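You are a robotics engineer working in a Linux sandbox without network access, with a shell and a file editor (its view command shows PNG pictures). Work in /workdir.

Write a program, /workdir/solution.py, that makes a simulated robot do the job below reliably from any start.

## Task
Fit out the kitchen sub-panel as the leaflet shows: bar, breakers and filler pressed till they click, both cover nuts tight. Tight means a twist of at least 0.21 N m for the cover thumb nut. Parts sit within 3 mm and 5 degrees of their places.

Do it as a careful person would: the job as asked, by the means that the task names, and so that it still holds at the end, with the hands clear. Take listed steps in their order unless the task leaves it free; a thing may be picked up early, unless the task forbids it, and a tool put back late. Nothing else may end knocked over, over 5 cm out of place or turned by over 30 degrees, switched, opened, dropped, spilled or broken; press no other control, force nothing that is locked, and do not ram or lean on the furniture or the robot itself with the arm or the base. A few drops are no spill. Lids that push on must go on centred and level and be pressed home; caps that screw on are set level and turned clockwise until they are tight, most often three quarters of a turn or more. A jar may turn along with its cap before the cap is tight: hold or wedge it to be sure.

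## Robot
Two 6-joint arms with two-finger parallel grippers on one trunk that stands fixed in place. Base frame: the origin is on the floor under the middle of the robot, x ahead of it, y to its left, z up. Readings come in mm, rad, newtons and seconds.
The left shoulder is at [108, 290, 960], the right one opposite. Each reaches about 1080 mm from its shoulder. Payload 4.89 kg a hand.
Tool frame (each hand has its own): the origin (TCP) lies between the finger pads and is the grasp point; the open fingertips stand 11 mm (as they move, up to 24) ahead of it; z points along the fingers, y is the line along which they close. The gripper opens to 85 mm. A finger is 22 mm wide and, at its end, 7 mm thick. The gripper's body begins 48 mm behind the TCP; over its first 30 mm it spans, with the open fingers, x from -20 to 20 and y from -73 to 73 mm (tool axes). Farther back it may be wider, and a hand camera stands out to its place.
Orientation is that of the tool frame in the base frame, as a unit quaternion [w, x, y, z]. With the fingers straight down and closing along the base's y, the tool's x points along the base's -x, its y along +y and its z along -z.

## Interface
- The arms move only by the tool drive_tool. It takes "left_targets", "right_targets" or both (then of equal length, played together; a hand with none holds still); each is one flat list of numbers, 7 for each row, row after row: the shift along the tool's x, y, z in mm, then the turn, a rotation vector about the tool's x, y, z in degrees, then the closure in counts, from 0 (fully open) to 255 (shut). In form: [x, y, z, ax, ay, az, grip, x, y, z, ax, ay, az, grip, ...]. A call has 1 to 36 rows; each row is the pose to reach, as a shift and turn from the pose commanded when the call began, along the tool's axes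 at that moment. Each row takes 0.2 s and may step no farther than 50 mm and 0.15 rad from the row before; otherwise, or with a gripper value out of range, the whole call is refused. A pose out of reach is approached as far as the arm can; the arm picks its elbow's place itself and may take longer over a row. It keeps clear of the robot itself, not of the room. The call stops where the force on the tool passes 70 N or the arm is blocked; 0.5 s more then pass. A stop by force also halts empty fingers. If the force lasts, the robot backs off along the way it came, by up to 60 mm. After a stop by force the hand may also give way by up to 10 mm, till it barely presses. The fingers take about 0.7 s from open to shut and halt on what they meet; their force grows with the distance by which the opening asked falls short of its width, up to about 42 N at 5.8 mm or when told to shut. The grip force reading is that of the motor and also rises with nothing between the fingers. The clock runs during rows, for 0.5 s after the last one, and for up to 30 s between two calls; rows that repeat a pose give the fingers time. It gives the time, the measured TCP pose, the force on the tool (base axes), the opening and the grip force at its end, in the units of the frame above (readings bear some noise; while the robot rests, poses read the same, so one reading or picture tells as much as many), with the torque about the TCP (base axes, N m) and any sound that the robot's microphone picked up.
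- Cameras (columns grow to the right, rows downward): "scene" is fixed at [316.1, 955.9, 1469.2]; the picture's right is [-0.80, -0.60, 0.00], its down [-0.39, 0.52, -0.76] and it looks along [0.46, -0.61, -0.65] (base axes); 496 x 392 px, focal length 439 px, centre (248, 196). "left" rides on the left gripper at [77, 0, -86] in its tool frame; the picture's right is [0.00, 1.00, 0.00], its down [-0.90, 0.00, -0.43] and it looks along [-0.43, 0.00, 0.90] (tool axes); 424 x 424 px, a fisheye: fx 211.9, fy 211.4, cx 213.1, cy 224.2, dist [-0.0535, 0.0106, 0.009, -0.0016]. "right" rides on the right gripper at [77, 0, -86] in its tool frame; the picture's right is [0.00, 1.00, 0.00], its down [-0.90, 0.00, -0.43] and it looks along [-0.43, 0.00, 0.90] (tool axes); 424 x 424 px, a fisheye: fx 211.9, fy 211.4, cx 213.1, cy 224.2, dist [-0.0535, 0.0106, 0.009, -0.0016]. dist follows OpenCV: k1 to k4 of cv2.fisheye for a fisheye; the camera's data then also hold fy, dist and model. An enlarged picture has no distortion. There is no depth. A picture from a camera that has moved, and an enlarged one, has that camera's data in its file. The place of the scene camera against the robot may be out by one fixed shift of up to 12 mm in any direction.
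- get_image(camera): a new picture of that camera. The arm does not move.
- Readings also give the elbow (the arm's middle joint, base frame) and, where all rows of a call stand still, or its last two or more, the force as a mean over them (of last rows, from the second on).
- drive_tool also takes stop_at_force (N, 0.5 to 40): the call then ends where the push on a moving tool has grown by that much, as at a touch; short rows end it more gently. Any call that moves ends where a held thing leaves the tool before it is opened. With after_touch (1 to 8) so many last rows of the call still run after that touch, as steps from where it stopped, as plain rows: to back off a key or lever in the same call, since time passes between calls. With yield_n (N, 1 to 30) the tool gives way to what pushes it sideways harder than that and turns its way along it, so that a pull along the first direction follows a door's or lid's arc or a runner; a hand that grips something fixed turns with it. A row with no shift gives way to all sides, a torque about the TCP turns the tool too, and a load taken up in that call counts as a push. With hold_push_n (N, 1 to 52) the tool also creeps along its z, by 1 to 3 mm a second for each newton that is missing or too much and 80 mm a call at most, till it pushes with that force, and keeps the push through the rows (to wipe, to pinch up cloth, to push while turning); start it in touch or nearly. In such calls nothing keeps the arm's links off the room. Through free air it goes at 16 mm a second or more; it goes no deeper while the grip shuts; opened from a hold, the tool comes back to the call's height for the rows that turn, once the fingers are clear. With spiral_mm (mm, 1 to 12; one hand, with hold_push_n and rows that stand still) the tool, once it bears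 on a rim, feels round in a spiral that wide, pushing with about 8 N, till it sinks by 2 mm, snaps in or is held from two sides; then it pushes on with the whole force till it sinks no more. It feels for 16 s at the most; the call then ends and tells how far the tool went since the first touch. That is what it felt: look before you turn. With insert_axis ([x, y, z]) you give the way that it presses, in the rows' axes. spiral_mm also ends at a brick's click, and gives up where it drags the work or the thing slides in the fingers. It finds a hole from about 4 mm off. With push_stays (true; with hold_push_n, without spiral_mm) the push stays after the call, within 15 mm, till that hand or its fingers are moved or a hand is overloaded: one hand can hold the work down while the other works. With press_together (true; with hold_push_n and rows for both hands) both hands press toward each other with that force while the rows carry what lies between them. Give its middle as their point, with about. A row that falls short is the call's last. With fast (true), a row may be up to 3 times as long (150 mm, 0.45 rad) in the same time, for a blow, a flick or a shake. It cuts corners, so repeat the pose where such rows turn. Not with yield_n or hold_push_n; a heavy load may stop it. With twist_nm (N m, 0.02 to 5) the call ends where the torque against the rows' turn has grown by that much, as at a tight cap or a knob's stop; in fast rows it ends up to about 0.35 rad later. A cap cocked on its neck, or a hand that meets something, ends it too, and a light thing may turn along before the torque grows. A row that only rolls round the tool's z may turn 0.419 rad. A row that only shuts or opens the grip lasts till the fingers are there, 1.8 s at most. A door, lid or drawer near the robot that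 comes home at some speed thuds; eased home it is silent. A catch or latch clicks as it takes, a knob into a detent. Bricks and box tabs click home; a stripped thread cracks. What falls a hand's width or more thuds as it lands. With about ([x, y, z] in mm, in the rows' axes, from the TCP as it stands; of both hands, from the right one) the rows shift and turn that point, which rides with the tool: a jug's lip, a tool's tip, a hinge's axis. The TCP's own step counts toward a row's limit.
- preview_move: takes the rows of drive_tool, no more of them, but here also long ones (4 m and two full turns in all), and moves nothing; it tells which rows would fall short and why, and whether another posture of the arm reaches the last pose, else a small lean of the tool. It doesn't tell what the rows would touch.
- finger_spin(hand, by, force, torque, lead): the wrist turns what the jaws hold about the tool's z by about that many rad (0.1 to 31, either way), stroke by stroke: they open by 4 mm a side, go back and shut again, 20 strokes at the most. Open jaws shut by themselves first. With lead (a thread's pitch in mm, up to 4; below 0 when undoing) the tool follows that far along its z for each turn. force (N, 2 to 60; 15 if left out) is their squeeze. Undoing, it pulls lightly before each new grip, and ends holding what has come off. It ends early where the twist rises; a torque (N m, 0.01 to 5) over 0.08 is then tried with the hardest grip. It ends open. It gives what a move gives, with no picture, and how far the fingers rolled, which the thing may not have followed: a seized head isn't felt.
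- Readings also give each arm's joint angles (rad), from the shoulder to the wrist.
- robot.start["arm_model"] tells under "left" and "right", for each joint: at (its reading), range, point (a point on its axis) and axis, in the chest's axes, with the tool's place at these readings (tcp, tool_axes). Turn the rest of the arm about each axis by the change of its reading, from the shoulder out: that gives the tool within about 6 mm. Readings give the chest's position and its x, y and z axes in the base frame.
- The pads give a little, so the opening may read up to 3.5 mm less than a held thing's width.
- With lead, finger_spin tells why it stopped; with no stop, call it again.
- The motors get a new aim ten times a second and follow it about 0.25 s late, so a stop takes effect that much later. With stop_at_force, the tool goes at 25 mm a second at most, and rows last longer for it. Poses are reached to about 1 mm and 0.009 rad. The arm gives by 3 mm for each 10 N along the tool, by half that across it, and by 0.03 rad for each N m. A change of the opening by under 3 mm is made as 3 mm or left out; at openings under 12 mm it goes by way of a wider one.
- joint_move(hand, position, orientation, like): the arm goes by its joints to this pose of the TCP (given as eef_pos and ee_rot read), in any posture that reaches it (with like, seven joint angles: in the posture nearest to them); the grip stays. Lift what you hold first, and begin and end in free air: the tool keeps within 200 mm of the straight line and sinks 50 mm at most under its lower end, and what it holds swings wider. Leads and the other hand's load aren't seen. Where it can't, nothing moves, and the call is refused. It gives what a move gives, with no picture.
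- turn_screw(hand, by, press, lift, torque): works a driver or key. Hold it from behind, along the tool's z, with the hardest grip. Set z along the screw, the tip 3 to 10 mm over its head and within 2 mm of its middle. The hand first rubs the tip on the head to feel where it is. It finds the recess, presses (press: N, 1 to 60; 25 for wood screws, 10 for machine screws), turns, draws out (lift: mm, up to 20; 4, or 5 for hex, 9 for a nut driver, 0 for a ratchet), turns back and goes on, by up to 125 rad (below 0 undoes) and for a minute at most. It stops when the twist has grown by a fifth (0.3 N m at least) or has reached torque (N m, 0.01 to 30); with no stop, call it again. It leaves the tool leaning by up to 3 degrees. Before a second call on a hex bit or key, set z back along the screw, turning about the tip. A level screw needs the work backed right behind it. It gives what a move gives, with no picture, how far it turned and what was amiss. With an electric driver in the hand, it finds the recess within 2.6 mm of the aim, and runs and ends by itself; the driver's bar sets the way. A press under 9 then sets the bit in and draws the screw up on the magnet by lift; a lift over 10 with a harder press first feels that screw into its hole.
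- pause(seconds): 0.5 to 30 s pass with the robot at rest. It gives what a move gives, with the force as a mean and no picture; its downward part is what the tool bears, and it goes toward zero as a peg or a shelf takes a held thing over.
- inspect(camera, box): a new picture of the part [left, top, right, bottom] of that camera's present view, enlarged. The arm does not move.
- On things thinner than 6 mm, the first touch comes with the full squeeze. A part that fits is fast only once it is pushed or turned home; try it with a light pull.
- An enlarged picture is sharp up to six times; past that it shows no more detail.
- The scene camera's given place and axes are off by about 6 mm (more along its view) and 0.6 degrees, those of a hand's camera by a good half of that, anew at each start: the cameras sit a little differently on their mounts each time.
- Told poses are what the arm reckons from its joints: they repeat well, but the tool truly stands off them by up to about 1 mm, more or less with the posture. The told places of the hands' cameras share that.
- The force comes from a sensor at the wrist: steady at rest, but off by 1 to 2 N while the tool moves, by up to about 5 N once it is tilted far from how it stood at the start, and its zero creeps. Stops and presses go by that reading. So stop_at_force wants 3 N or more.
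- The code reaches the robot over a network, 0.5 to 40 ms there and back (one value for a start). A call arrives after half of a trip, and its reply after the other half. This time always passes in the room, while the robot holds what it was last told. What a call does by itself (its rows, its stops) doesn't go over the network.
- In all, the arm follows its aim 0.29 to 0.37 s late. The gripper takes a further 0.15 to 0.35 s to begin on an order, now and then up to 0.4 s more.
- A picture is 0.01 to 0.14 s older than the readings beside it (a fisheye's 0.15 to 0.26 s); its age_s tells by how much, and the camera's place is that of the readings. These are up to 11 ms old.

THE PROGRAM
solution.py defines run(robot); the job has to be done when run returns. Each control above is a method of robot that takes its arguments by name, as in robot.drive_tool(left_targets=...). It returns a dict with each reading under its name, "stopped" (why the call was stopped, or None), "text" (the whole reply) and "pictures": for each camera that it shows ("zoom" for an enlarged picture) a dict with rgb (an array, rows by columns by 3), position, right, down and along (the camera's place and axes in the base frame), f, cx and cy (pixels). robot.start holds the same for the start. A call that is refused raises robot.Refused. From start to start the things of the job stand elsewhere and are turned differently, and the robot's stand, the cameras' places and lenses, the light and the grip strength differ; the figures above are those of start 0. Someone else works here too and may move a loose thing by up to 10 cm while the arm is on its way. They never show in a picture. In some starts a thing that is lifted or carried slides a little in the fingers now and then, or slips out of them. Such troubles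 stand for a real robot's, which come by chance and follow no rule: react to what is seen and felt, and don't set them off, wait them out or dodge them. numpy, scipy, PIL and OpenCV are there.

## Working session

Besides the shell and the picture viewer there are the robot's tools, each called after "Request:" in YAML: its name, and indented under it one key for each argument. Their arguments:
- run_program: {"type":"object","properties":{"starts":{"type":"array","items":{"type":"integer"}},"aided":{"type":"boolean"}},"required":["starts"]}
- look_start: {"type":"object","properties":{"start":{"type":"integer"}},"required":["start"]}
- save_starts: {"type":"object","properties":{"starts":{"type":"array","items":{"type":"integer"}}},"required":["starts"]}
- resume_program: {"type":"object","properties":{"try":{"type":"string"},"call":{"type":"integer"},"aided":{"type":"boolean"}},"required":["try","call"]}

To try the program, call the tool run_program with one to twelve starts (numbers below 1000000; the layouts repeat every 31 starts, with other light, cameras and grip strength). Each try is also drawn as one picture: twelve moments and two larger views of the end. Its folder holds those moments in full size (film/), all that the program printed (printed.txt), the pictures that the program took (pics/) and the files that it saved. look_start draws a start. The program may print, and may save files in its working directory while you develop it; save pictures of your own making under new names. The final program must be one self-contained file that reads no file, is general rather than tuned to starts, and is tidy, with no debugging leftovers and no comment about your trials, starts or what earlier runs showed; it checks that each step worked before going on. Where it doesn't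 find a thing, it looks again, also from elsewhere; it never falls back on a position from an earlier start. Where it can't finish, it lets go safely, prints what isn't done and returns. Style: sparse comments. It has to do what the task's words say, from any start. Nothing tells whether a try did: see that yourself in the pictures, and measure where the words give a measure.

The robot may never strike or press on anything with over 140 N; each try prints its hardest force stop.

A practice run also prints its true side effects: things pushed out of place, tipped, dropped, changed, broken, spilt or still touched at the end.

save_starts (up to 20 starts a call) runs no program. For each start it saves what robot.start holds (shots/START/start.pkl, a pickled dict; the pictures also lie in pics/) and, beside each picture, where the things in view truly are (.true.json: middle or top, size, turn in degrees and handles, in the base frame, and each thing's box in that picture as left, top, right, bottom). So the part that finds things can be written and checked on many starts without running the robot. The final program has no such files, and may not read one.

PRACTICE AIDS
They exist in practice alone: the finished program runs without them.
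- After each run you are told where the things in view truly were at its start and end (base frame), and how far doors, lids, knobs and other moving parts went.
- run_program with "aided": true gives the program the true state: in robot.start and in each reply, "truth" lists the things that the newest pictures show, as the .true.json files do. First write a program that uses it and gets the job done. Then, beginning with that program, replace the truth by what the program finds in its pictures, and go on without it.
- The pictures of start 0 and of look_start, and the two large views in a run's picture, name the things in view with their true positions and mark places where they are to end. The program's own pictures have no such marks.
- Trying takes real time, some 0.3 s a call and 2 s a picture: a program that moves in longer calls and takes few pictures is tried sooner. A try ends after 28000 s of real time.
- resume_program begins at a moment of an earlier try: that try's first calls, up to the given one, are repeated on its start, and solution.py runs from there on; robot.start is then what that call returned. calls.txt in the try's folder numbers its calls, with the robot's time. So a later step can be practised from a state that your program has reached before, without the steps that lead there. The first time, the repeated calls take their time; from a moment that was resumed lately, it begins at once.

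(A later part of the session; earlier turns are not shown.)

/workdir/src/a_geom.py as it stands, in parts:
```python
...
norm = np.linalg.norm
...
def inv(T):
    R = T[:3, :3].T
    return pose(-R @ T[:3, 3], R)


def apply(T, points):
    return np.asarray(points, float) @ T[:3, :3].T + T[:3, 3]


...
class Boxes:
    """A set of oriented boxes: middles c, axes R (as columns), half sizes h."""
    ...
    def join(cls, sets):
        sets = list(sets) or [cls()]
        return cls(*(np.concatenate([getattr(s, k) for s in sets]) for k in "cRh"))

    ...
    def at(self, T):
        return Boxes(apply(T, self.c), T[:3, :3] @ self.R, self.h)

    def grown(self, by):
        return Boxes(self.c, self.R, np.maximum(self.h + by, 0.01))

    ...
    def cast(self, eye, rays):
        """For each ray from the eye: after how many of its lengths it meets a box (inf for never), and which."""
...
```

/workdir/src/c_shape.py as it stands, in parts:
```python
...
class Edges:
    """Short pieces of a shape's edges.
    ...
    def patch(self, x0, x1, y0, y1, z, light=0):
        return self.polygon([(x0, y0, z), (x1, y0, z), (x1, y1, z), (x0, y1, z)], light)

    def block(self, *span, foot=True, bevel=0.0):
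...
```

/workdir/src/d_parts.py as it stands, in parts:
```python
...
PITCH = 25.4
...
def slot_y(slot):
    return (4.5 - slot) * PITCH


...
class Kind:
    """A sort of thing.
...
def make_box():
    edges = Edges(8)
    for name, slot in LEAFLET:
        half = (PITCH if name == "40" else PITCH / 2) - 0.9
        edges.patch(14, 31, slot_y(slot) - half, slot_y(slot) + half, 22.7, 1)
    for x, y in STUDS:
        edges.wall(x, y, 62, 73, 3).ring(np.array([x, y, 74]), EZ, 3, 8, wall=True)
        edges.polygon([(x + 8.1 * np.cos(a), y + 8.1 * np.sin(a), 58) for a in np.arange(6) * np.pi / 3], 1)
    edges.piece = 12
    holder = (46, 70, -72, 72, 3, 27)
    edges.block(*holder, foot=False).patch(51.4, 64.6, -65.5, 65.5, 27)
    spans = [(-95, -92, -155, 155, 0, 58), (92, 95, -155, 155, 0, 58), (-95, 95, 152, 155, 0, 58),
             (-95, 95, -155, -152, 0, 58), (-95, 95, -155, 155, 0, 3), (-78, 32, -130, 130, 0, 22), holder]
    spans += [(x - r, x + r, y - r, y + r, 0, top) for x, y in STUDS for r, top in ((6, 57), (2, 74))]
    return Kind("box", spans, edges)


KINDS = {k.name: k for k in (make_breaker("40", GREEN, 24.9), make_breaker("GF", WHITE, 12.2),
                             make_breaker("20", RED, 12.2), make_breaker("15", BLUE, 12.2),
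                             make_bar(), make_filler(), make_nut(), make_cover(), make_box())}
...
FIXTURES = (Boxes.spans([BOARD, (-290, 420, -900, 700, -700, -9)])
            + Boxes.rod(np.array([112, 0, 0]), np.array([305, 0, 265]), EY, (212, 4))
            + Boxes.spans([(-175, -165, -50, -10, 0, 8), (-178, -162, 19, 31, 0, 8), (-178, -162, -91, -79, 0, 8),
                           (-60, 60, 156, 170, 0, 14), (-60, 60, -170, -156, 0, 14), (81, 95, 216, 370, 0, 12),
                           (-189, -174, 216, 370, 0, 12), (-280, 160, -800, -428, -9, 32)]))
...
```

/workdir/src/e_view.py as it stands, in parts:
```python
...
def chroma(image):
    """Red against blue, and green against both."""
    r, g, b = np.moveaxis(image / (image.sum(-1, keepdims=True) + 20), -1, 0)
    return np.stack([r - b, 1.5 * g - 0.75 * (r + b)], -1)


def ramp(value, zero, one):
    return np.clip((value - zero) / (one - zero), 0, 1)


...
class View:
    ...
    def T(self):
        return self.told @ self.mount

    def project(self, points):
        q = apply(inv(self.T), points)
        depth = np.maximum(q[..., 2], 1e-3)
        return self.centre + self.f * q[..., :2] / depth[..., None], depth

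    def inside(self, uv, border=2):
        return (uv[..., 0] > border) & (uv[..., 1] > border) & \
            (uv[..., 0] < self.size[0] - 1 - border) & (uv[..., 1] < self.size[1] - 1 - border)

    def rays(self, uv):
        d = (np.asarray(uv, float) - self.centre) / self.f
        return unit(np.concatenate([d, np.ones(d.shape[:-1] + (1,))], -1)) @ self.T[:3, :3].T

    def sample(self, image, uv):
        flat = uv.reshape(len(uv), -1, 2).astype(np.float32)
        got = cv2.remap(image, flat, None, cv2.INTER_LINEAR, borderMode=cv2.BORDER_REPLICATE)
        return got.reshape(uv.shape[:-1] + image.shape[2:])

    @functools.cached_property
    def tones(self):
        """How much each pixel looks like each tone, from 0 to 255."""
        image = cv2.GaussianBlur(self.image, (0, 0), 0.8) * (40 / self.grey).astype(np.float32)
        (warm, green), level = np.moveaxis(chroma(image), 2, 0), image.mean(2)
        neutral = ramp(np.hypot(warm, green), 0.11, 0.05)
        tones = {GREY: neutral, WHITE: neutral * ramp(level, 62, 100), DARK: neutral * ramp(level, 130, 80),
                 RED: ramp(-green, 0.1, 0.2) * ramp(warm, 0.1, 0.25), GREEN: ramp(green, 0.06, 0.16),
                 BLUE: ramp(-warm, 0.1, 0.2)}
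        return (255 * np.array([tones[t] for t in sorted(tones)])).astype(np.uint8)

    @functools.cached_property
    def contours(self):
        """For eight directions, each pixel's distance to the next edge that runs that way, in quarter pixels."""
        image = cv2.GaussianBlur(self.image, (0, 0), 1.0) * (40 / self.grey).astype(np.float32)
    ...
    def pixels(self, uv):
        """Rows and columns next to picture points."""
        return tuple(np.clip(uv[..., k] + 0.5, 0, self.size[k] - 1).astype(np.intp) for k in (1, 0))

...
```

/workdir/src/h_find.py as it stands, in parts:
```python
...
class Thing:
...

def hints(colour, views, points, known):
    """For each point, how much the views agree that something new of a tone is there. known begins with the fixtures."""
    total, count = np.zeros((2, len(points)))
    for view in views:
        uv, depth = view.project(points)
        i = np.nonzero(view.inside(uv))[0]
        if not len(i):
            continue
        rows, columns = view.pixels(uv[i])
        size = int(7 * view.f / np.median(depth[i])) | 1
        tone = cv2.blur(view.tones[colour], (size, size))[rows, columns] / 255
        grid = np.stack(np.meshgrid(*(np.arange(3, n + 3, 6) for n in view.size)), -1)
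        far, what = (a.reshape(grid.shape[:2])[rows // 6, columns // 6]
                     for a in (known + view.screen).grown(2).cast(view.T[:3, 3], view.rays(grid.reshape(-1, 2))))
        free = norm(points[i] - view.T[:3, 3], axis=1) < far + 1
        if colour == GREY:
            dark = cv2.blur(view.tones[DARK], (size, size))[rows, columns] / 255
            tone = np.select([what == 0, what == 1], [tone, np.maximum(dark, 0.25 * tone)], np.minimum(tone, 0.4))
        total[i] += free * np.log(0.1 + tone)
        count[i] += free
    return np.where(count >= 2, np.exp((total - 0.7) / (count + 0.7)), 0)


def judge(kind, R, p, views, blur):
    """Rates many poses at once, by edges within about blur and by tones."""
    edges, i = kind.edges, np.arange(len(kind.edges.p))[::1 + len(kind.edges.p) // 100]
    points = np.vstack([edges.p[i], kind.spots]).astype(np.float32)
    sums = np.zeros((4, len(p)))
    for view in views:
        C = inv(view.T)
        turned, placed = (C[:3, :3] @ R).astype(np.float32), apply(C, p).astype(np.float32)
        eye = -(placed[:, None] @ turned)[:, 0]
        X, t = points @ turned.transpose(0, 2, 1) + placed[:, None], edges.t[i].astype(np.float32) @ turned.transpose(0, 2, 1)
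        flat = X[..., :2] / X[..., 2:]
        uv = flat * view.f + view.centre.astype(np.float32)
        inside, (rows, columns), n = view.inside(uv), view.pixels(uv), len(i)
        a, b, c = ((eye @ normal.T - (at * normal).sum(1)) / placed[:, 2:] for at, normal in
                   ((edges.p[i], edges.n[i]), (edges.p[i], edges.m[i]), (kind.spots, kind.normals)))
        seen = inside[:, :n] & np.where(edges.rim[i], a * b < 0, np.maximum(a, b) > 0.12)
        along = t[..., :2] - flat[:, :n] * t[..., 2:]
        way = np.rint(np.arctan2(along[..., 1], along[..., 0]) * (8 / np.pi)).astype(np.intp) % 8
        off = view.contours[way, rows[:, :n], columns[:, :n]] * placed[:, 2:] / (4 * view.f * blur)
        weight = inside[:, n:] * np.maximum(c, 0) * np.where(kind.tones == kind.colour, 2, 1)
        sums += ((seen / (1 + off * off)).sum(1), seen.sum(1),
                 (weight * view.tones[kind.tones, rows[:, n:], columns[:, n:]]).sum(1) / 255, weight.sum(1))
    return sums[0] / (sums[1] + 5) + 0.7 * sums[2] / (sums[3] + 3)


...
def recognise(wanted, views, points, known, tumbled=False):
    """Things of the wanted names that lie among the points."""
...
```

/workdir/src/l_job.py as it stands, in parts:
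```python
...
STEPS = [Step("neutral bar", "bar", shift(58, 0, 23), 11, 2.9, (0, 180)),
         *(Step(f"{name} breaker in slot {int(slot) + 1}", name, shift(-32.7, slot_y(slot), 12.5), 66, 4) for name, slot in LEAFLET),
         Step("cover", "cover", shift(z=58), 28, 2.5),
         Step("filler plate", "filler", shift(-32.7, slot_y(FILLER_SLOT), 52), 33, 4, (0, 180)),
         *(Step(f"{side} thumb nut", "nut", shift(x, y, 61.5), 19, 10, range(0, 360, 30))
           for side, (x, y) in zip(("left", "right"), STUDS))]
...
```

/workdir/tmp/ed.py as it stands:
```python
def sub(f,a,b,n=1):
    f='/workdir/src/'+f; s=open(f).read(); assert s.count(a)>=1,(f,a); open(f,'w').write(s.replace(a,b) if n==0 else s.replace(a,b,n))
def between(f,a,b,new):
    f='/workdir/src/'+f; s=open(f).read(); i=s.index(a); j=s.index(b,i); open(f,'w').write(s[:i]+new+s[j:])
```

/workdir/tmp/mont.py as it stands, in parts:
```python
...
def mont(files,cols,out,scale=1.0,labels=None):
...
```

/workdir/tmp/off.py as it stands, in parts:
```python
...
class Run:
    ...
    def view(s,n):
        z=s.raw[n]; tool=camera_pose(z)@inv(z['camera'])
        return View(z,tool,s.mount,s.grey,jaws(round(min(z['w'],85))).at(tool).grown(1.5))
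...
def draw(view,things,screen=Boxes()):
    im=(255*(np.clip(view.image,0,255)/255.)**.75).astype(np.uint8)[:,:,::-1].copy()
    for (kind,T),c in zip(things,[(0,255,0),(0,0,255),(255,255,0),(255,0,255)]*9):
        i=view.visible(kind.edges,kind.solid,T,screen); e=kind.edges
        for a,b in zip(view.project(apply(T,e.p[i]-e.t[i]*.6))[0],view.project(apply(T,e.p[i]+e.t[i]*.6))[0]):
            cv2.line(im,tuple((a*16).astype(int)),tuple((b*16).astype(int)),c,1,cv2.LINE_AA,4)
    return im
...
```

```bash
cd /workdir; cat tmp/mont.py | head -30; cat > tmp/t8.py <<'E'
from off import *
r=Run('024_start19')
ns=sorted(r.raw)
print(ns[:12])
ims=[]
for n in ns[1:3]+[99,101,104]:
    v=r.view(n); print(n,v.size)
    ims.append(draw(v,[]))
r=Run('024_start20')
ims.append(draw(r.view(495),[]))
mont(ims,3,1.0) if False else None
h=max(i.shape[0] for i in ims)
ims=[cv2.resize(i,(600,600),interpolation=cv2.INTER_AREA) for i in ims]
cv2.imwrite('/workdir/tmp/m.png',np.vstack([np.hstack(ims[:3]),np.hstack(ims[3:])]))
E
cd tmp && python3 t8.py
```

```text
import sys,cv2,numpy as np
def mont(files,cols,out,scale=1.0,labels=None):
    ims=[cv2.imread(f) if isinstance(f,str) else f for f in files]
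    ims=[cv2.resize(i,None,fx=scale,fy=scale,interpolation=cv2.INTER_CUBIC if scale>1 else cv2.INTER_AREA) for i in ims]
    h=max(i.shape[0] for i in ims);w=max(i.shape[1] for i in ims)
    rows=(len(ims)+cols-1)//cols
    M=np.zeros((rows*h,cols*w,3),np.uint8)
    for k,i in enumerate(ims):
        i=i.copy()
        if labels: cv2.putText(i,str(labels[k]),(3,14),0,0.5,(0,255,255),1)
        M[k//cols*h:k//cols*h+i.shape[0],k%cols*w:k%cols*w+i.shape[1]]=i
    cv2.imwrite(out,M)
if __name__=='__main__':
    fs=sys.argv[4:]
    mont(fs,int(sys.argv[2]),sys.argv[1],float(sys.argv[3]),[f.split('/')[-1][:-4] for f in fs])
[3, 5, 7, 9, 11, 13, 15, 17, 19, 21, 23, 25]
5 [424 424]
7 [424 424]
99 [424 424]
101 [424 424]
104 [424 424]
```

View /workdir/tmp/m.png

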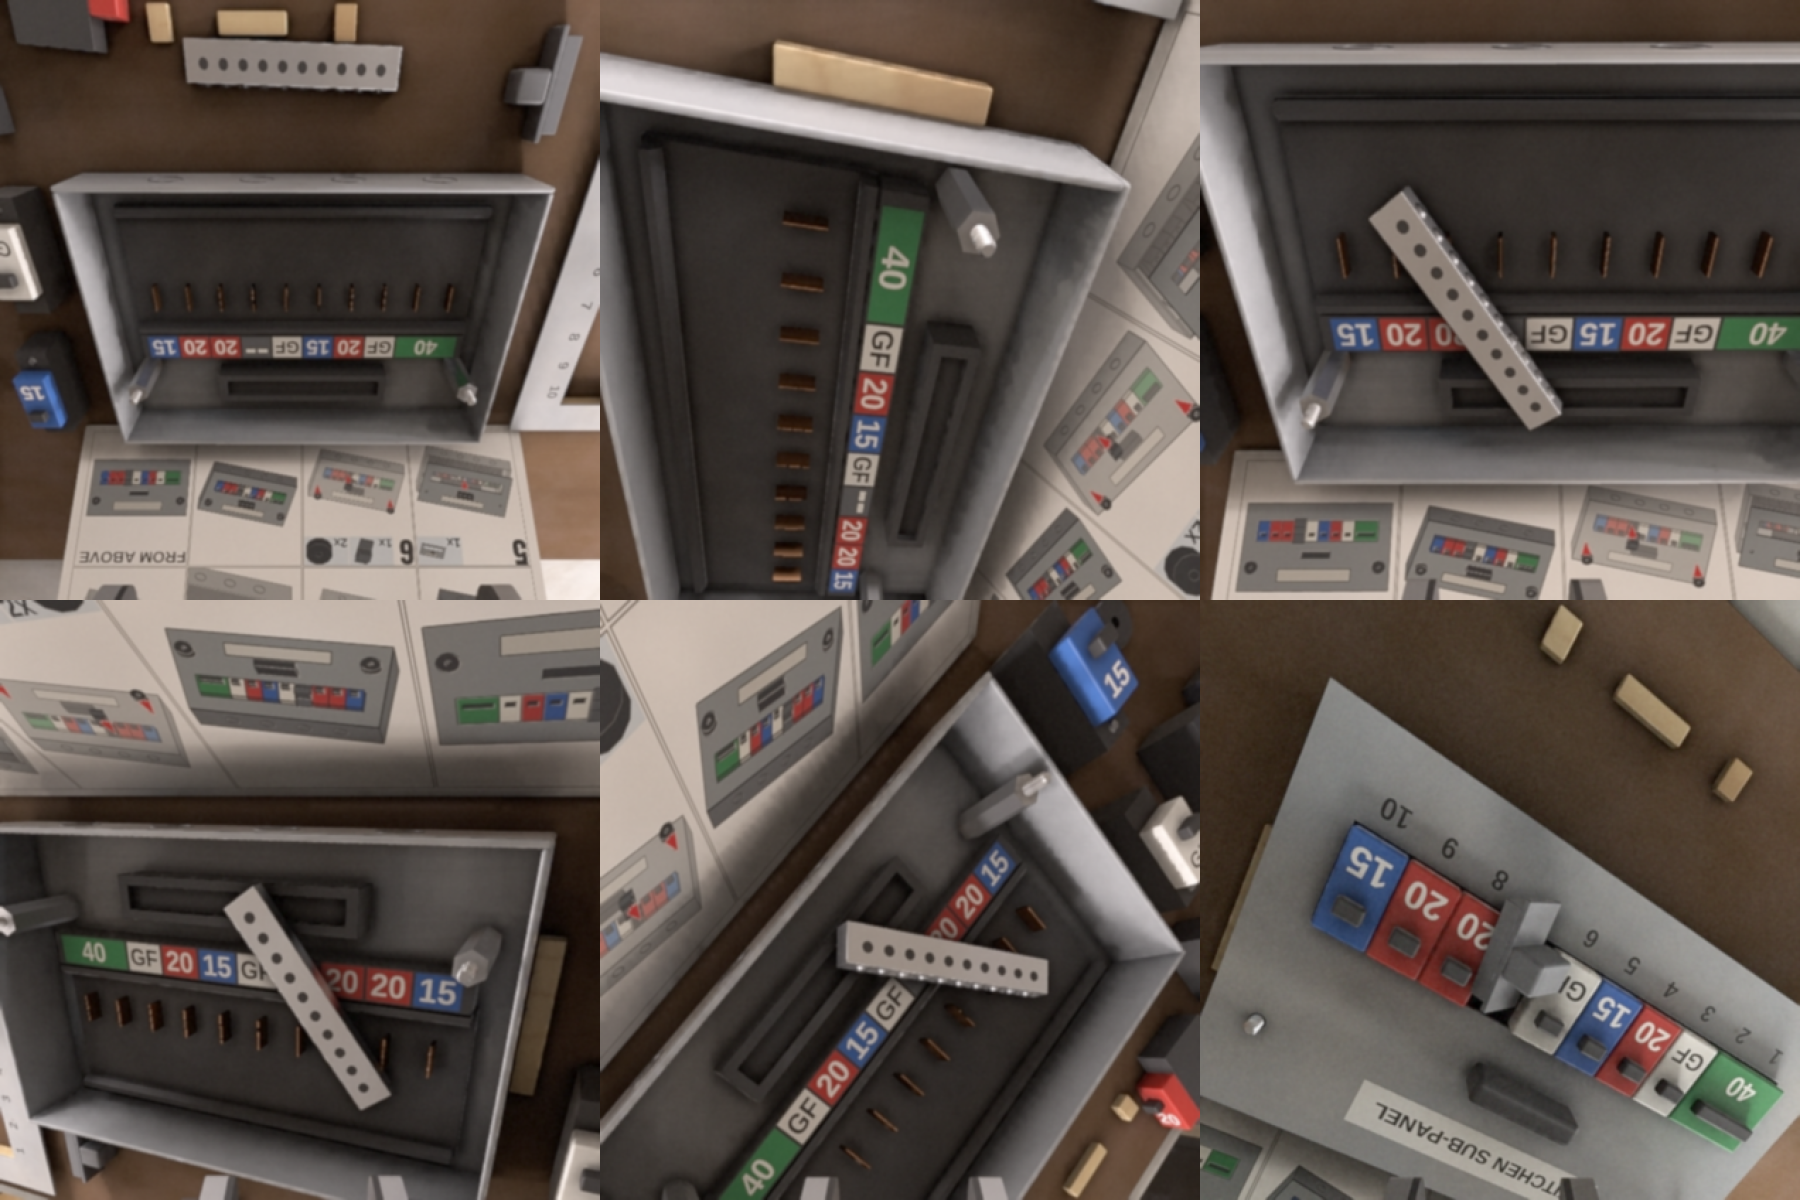

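```bash
cd /workdir/tmp; cat > t8.py <<'E'
from off import *
r=Run('024_start19')
ims=[]
e=Edges(10)
e.patch(-78,32,-132,132,12.5)
e.block(-75.5,-70.3,-128,128,12.5,20,foot=False).block(4.9,10,-128,128,12.5,20,foot=False).block(13,32,-128,128,12.5,22.7,foot=False)
for k in range(10): e.block(-25,-7,slot_y(k)-.8,slot_y(k)+.8,12.5,23.3,foot=False)
K=Kind('x',[(-78,32,-130,130,0,12.4)],e)
for n in (7,9,11,13):
    v=r.view(n); v.image=cv2.resize(v.image,None,fx=2,fy=2,interpolation=cv2.INTER_CUBIC)*2.2; v.f*=2; v.centre=v.centre*2+.5; v.size=v.size*2
    ims.append(draw(v,[(K,r.box)]))
cv2.imwrite('/workdir/tmp/m.png',np.vstack([np.hstack(ims[:2]),np.hstack(ims[2:])]))
E
python3 t8.py
```

```text
(no output)
```

View /workdir/tmp/m.png

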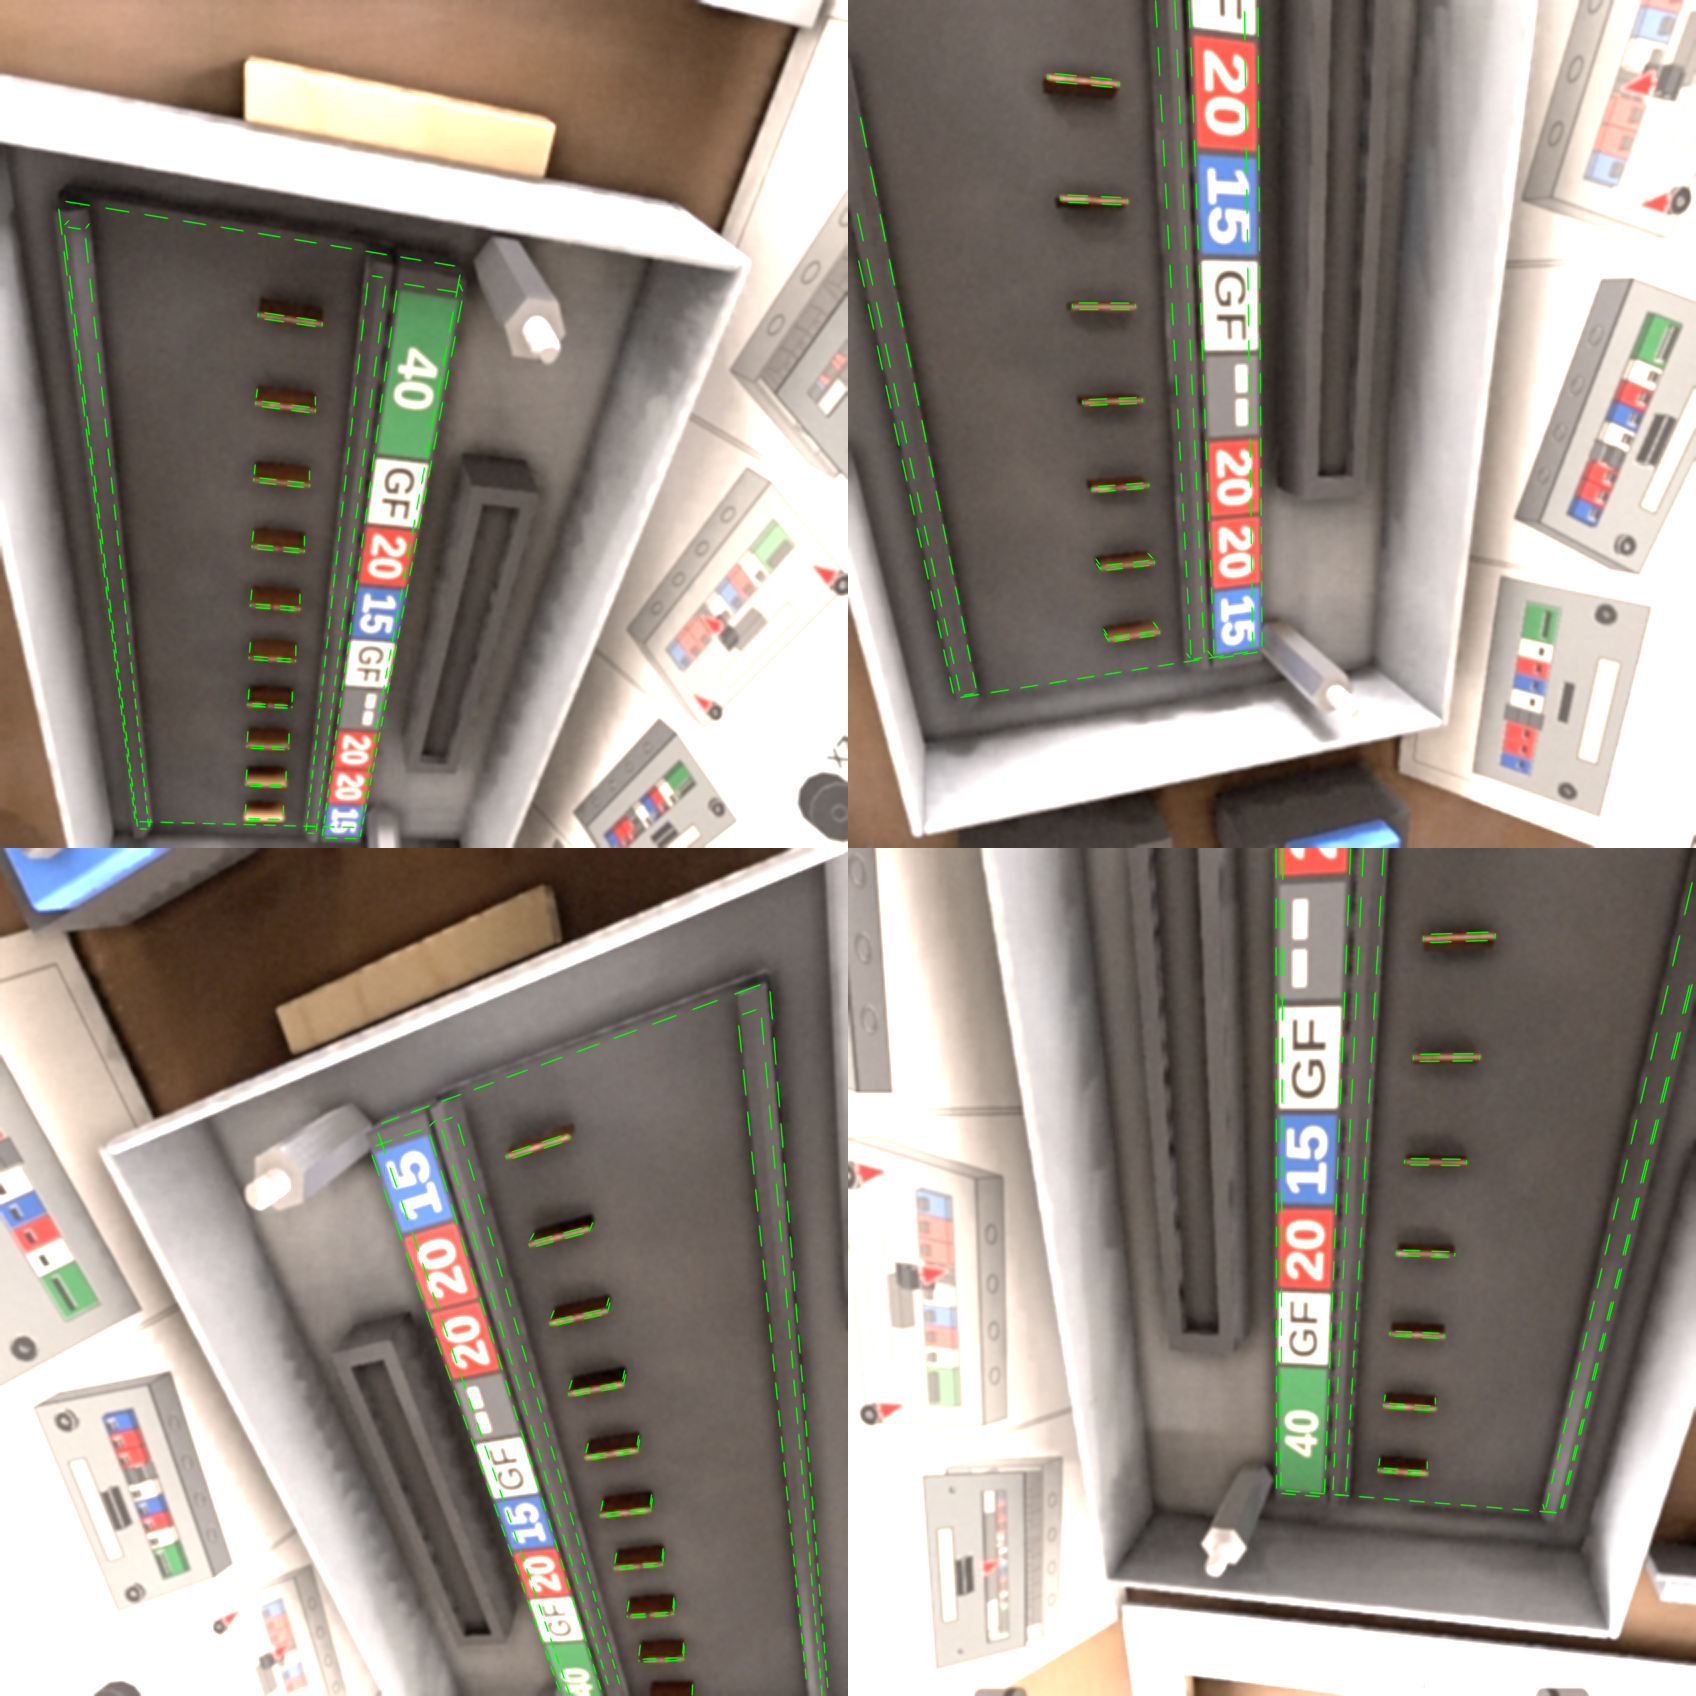

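```bash
cd /workdir/tmp; cp -r ../src ../src_ctx5
python3 - <<'E'
from ed import *
sub('d_parts.py','''(-95, 95, -155, 155, 0, 3), (-78, 32, -130, 130, 0, 22), holder]
''','''(-95, 95, -155, 155, 0, 3), (-78, 32, -132, 132, 0, 12), holder,
             (-77, -70, -131, 131, 0, 21), (5, 14, -131, 131, 0, 21)]
    spans += [span for y in slot_y(np.arange(10))
              for span in ((14, 32, y - PITCH / 2, y + PITCH / 2, 0, 22), (-25, -7, y - 1, y + 1, 0, 23))]
''')
sub('e_view.py','''    @functools.cached_property
    def contours(self):
        """For eight directions, each pixel's distance to the next edge that runs that way, in quarter pixels."""
        image = cv2.GaussianBlur(self.image, (0, 0), 1.0) * (40 / self.grey).astype(np.float32)
        cues = np.dstack([np.log(image.mean(2) + 15), 2.5 * chroma(image)])
        dx, dy = (cv2.Sobel(cues, -1, *d) * 125 for d in ((1, 0), (0, 1)))
''','''    def cues(self):
        """Brightness and hue, on a scale on which their contrasts compare."""
        image = cv2.GaussianBlur(self.image, (0, 0), 1.0) * (40 / self.grey).astype(np.float32)
        return np.dstack([np.log(image.mean(2) + 15), 2.5 * chroma(image)])

    @functools.cached_property
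    def contours(self):
        """For eight directions, each pixel's distance to the next edge that runs that way, in quarter pixels."""
        dx, dy = (cv2.Sobel(self.cues(), -1, *d) * 125 for d in ((1, 0), (0, 1)))
''')
between('h_find.py','def hints(','def judge(','''def novelty(view, known):
    """For each pixel, how far it is to what is known, and how much it stands out from that. known begins with the fixtures."""
    grid = np.stack(np.meshgrid(*(np.arange(2, n + 2, 4) for n in view.size)), -1)
    far, what = (cv2.resize(a.reshape(grid.shape[:2]).astype(np.float32), tuple(view.size), interpolation=cv2.INTER_NEAREST)
                 for a in (known + view.screen).grown(1.5).cast(view.T[:3, 3], view.rays(grid.reshape(-1, 2))))
    cues, new = view.cues(), np.where(what == 0, 1, 0.25).astype(np.float32)
    for n in set(np.unique(what)) - {0, 2}:
        there = what == n
        new[there] += 0.75 * ramp(norm(cues[there] - np.median(cues[there], 0), axis=1), 0.1, 0.5)
    return far, new


def hints(colour, views, points, known):
    """For each point, how much the views agree that something new of a tone is there."""
    total, count = np.zeros((2, len(points)))
    for view in views:
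        uv, depth = view.project(points)
        i = np.nonzero(view.inside(uv))[0]
        if not len(i):
            continue
        at, (far, new) = view.pixels(uv[i]), novelty(view, known)
        size = int(7 * view.f / np.median(depth[i])) | 1
        free = norm(points[i] - view.T[:3, 3], axis=1) < far[at] + 1
        total[i] += free * np.log(0.1 + cv2.blur(view.tones[colour] * new, (size, size))[at] / 255)
        count[i] += free
    return np.where(count >= 2, np.exp((total - 0.7) / (count + 0.7)), 0)


''')
E
cat > cases.py <<'E'
from off import *
import time
def fitted(r,k):
    return [Thing(KINDS[s.name],r.box@s.seat) for s in STEPS[:k]]
# run, views, name, fitted count, truth middle
CASES=[('024_start15',(122,123,130),'40',1,None),('024_start15',(697,698,706),'20',3,(-39,-23,32)),('024_start16',(216,217,225),'20',3,(-51,-15,35)),
       ('024_start19',(99,101,104),'bar',0,(11,-51,31)),('024_start24',(98,100,103),'bar',0,(-7,-76,26)),('024_start20',(488,495,497),'filler',10,(-44,-36,78))]
R={}
def get(n):
    if n not in R: R[n]=Run(n)
    return R[n]
if __name__=='__main__':
  ims=[]
  for c in [CASES[int(a)] for a in sys.argv[1:]] or CASES:
    r=get(c[0]); views=[r.view(n) for n in c[1]]
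    known=FIXTURES.at(r.box)+Boxes.join(t.solid for t in [Thing(KINDS['box'],r.box)]+fitted(r,c[3]))
    pts=apply(r.box,np.array(list(itertools.product(np.arange(-100,100,6),np.arange(-160,160,6),(-3,6,15,27,39,52,66,84)))))
    print(c, None if c[4] is None else apply(r.box,c[4]).round()); found=[]
    for tum in (False,True):
        t=time.time(); found=recognise([c[2]],views,pts,known,tum)
        print('  tumbled',tum,[(apply(inv(r.box),f.middle).round(),round(f.tilt)) for f in found],'%.1fs'%(time.time()-t))
        if found: break
    ims+=[draw(v,[(f.kind,f.T) for f in found]) for v in views[:2]]
  mont(ims,4,'/workdir/tmp/m.png')
E
python3 cases.py
```

```text
('024_start15', (122, 123, 130), '40', 1, None) None
  hunt 40 [812. 426. 797.] 0.47 -4.23
  hunt 40 [872. 447. 789.] 0.22 -7.16
  hunt 40 [808. 435. 807.] 0.71 -2.28
  tumbled False [(array([-29.,  72.,  55.]), 18)] 2.0s
('024_start15', (697, 698, 706), '20', 3, (-39, -23, 32)) [810. 338. 785.]
  hunt 20 [834. 350. 797.] 0.91 -1.11
  tumbled False [(array([-30., -14.,  34.]), 70)] 0.8s
('024_start16', (216, 217, 225), '20', 3, (-51, -15, 35)) [795. 331. 789.]
  hunt 20 [792. 346. 792.] 0.65 2.17
  tumbled False [(array([-52., -17.,  44.]), 111)] 1.2s
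('024_start19', (99, 101, 104), 'bar', 0, (11, -51, 31)) [857. 294. 784.]
  hunt bar [897. 326. 801.] 0.88 -0.11
  tumbled False [(array([ 11., -50.,  32.]), 82)] 2.8s
('024_start24', (98, 100, 103), 'bar', 0, (-7, -76, 26)) [838. 282. 779.]
  hunt bar [891. 281. 788.] 0.73 -23.27
  hunt bar [843. 281. 789.] 0.89 -1.02
  tumbled False [(array([ -6., -77.,  26.]), 89)] 4.0s
('024_start20', (488, 495, 497), 'filler', 10, (-44, -36, 78)) [855. 327. 831.]
  hunt filler [879. 329. 818.] 0.48 -10.91
  hunt filler [839. 307. 829.] 0.64 -6.80
  hunt filler [912. 483. 825.] 0.42 -4.22
  hunt filler [835. 275. 829.] 0.58 -2.22
  hunt filler [959. 301. 827.] 0.58 -6.81
  hunt filler [959. 339. 826.] 0.65 8.10
  hunt filler [899. 349. 828.] 0.69 -16.18
  hunt filler [960. 369. 827.] 0.65 -5.34
  tumbled False [(array([63., 26., 68.]), 91)] 2.5s
```

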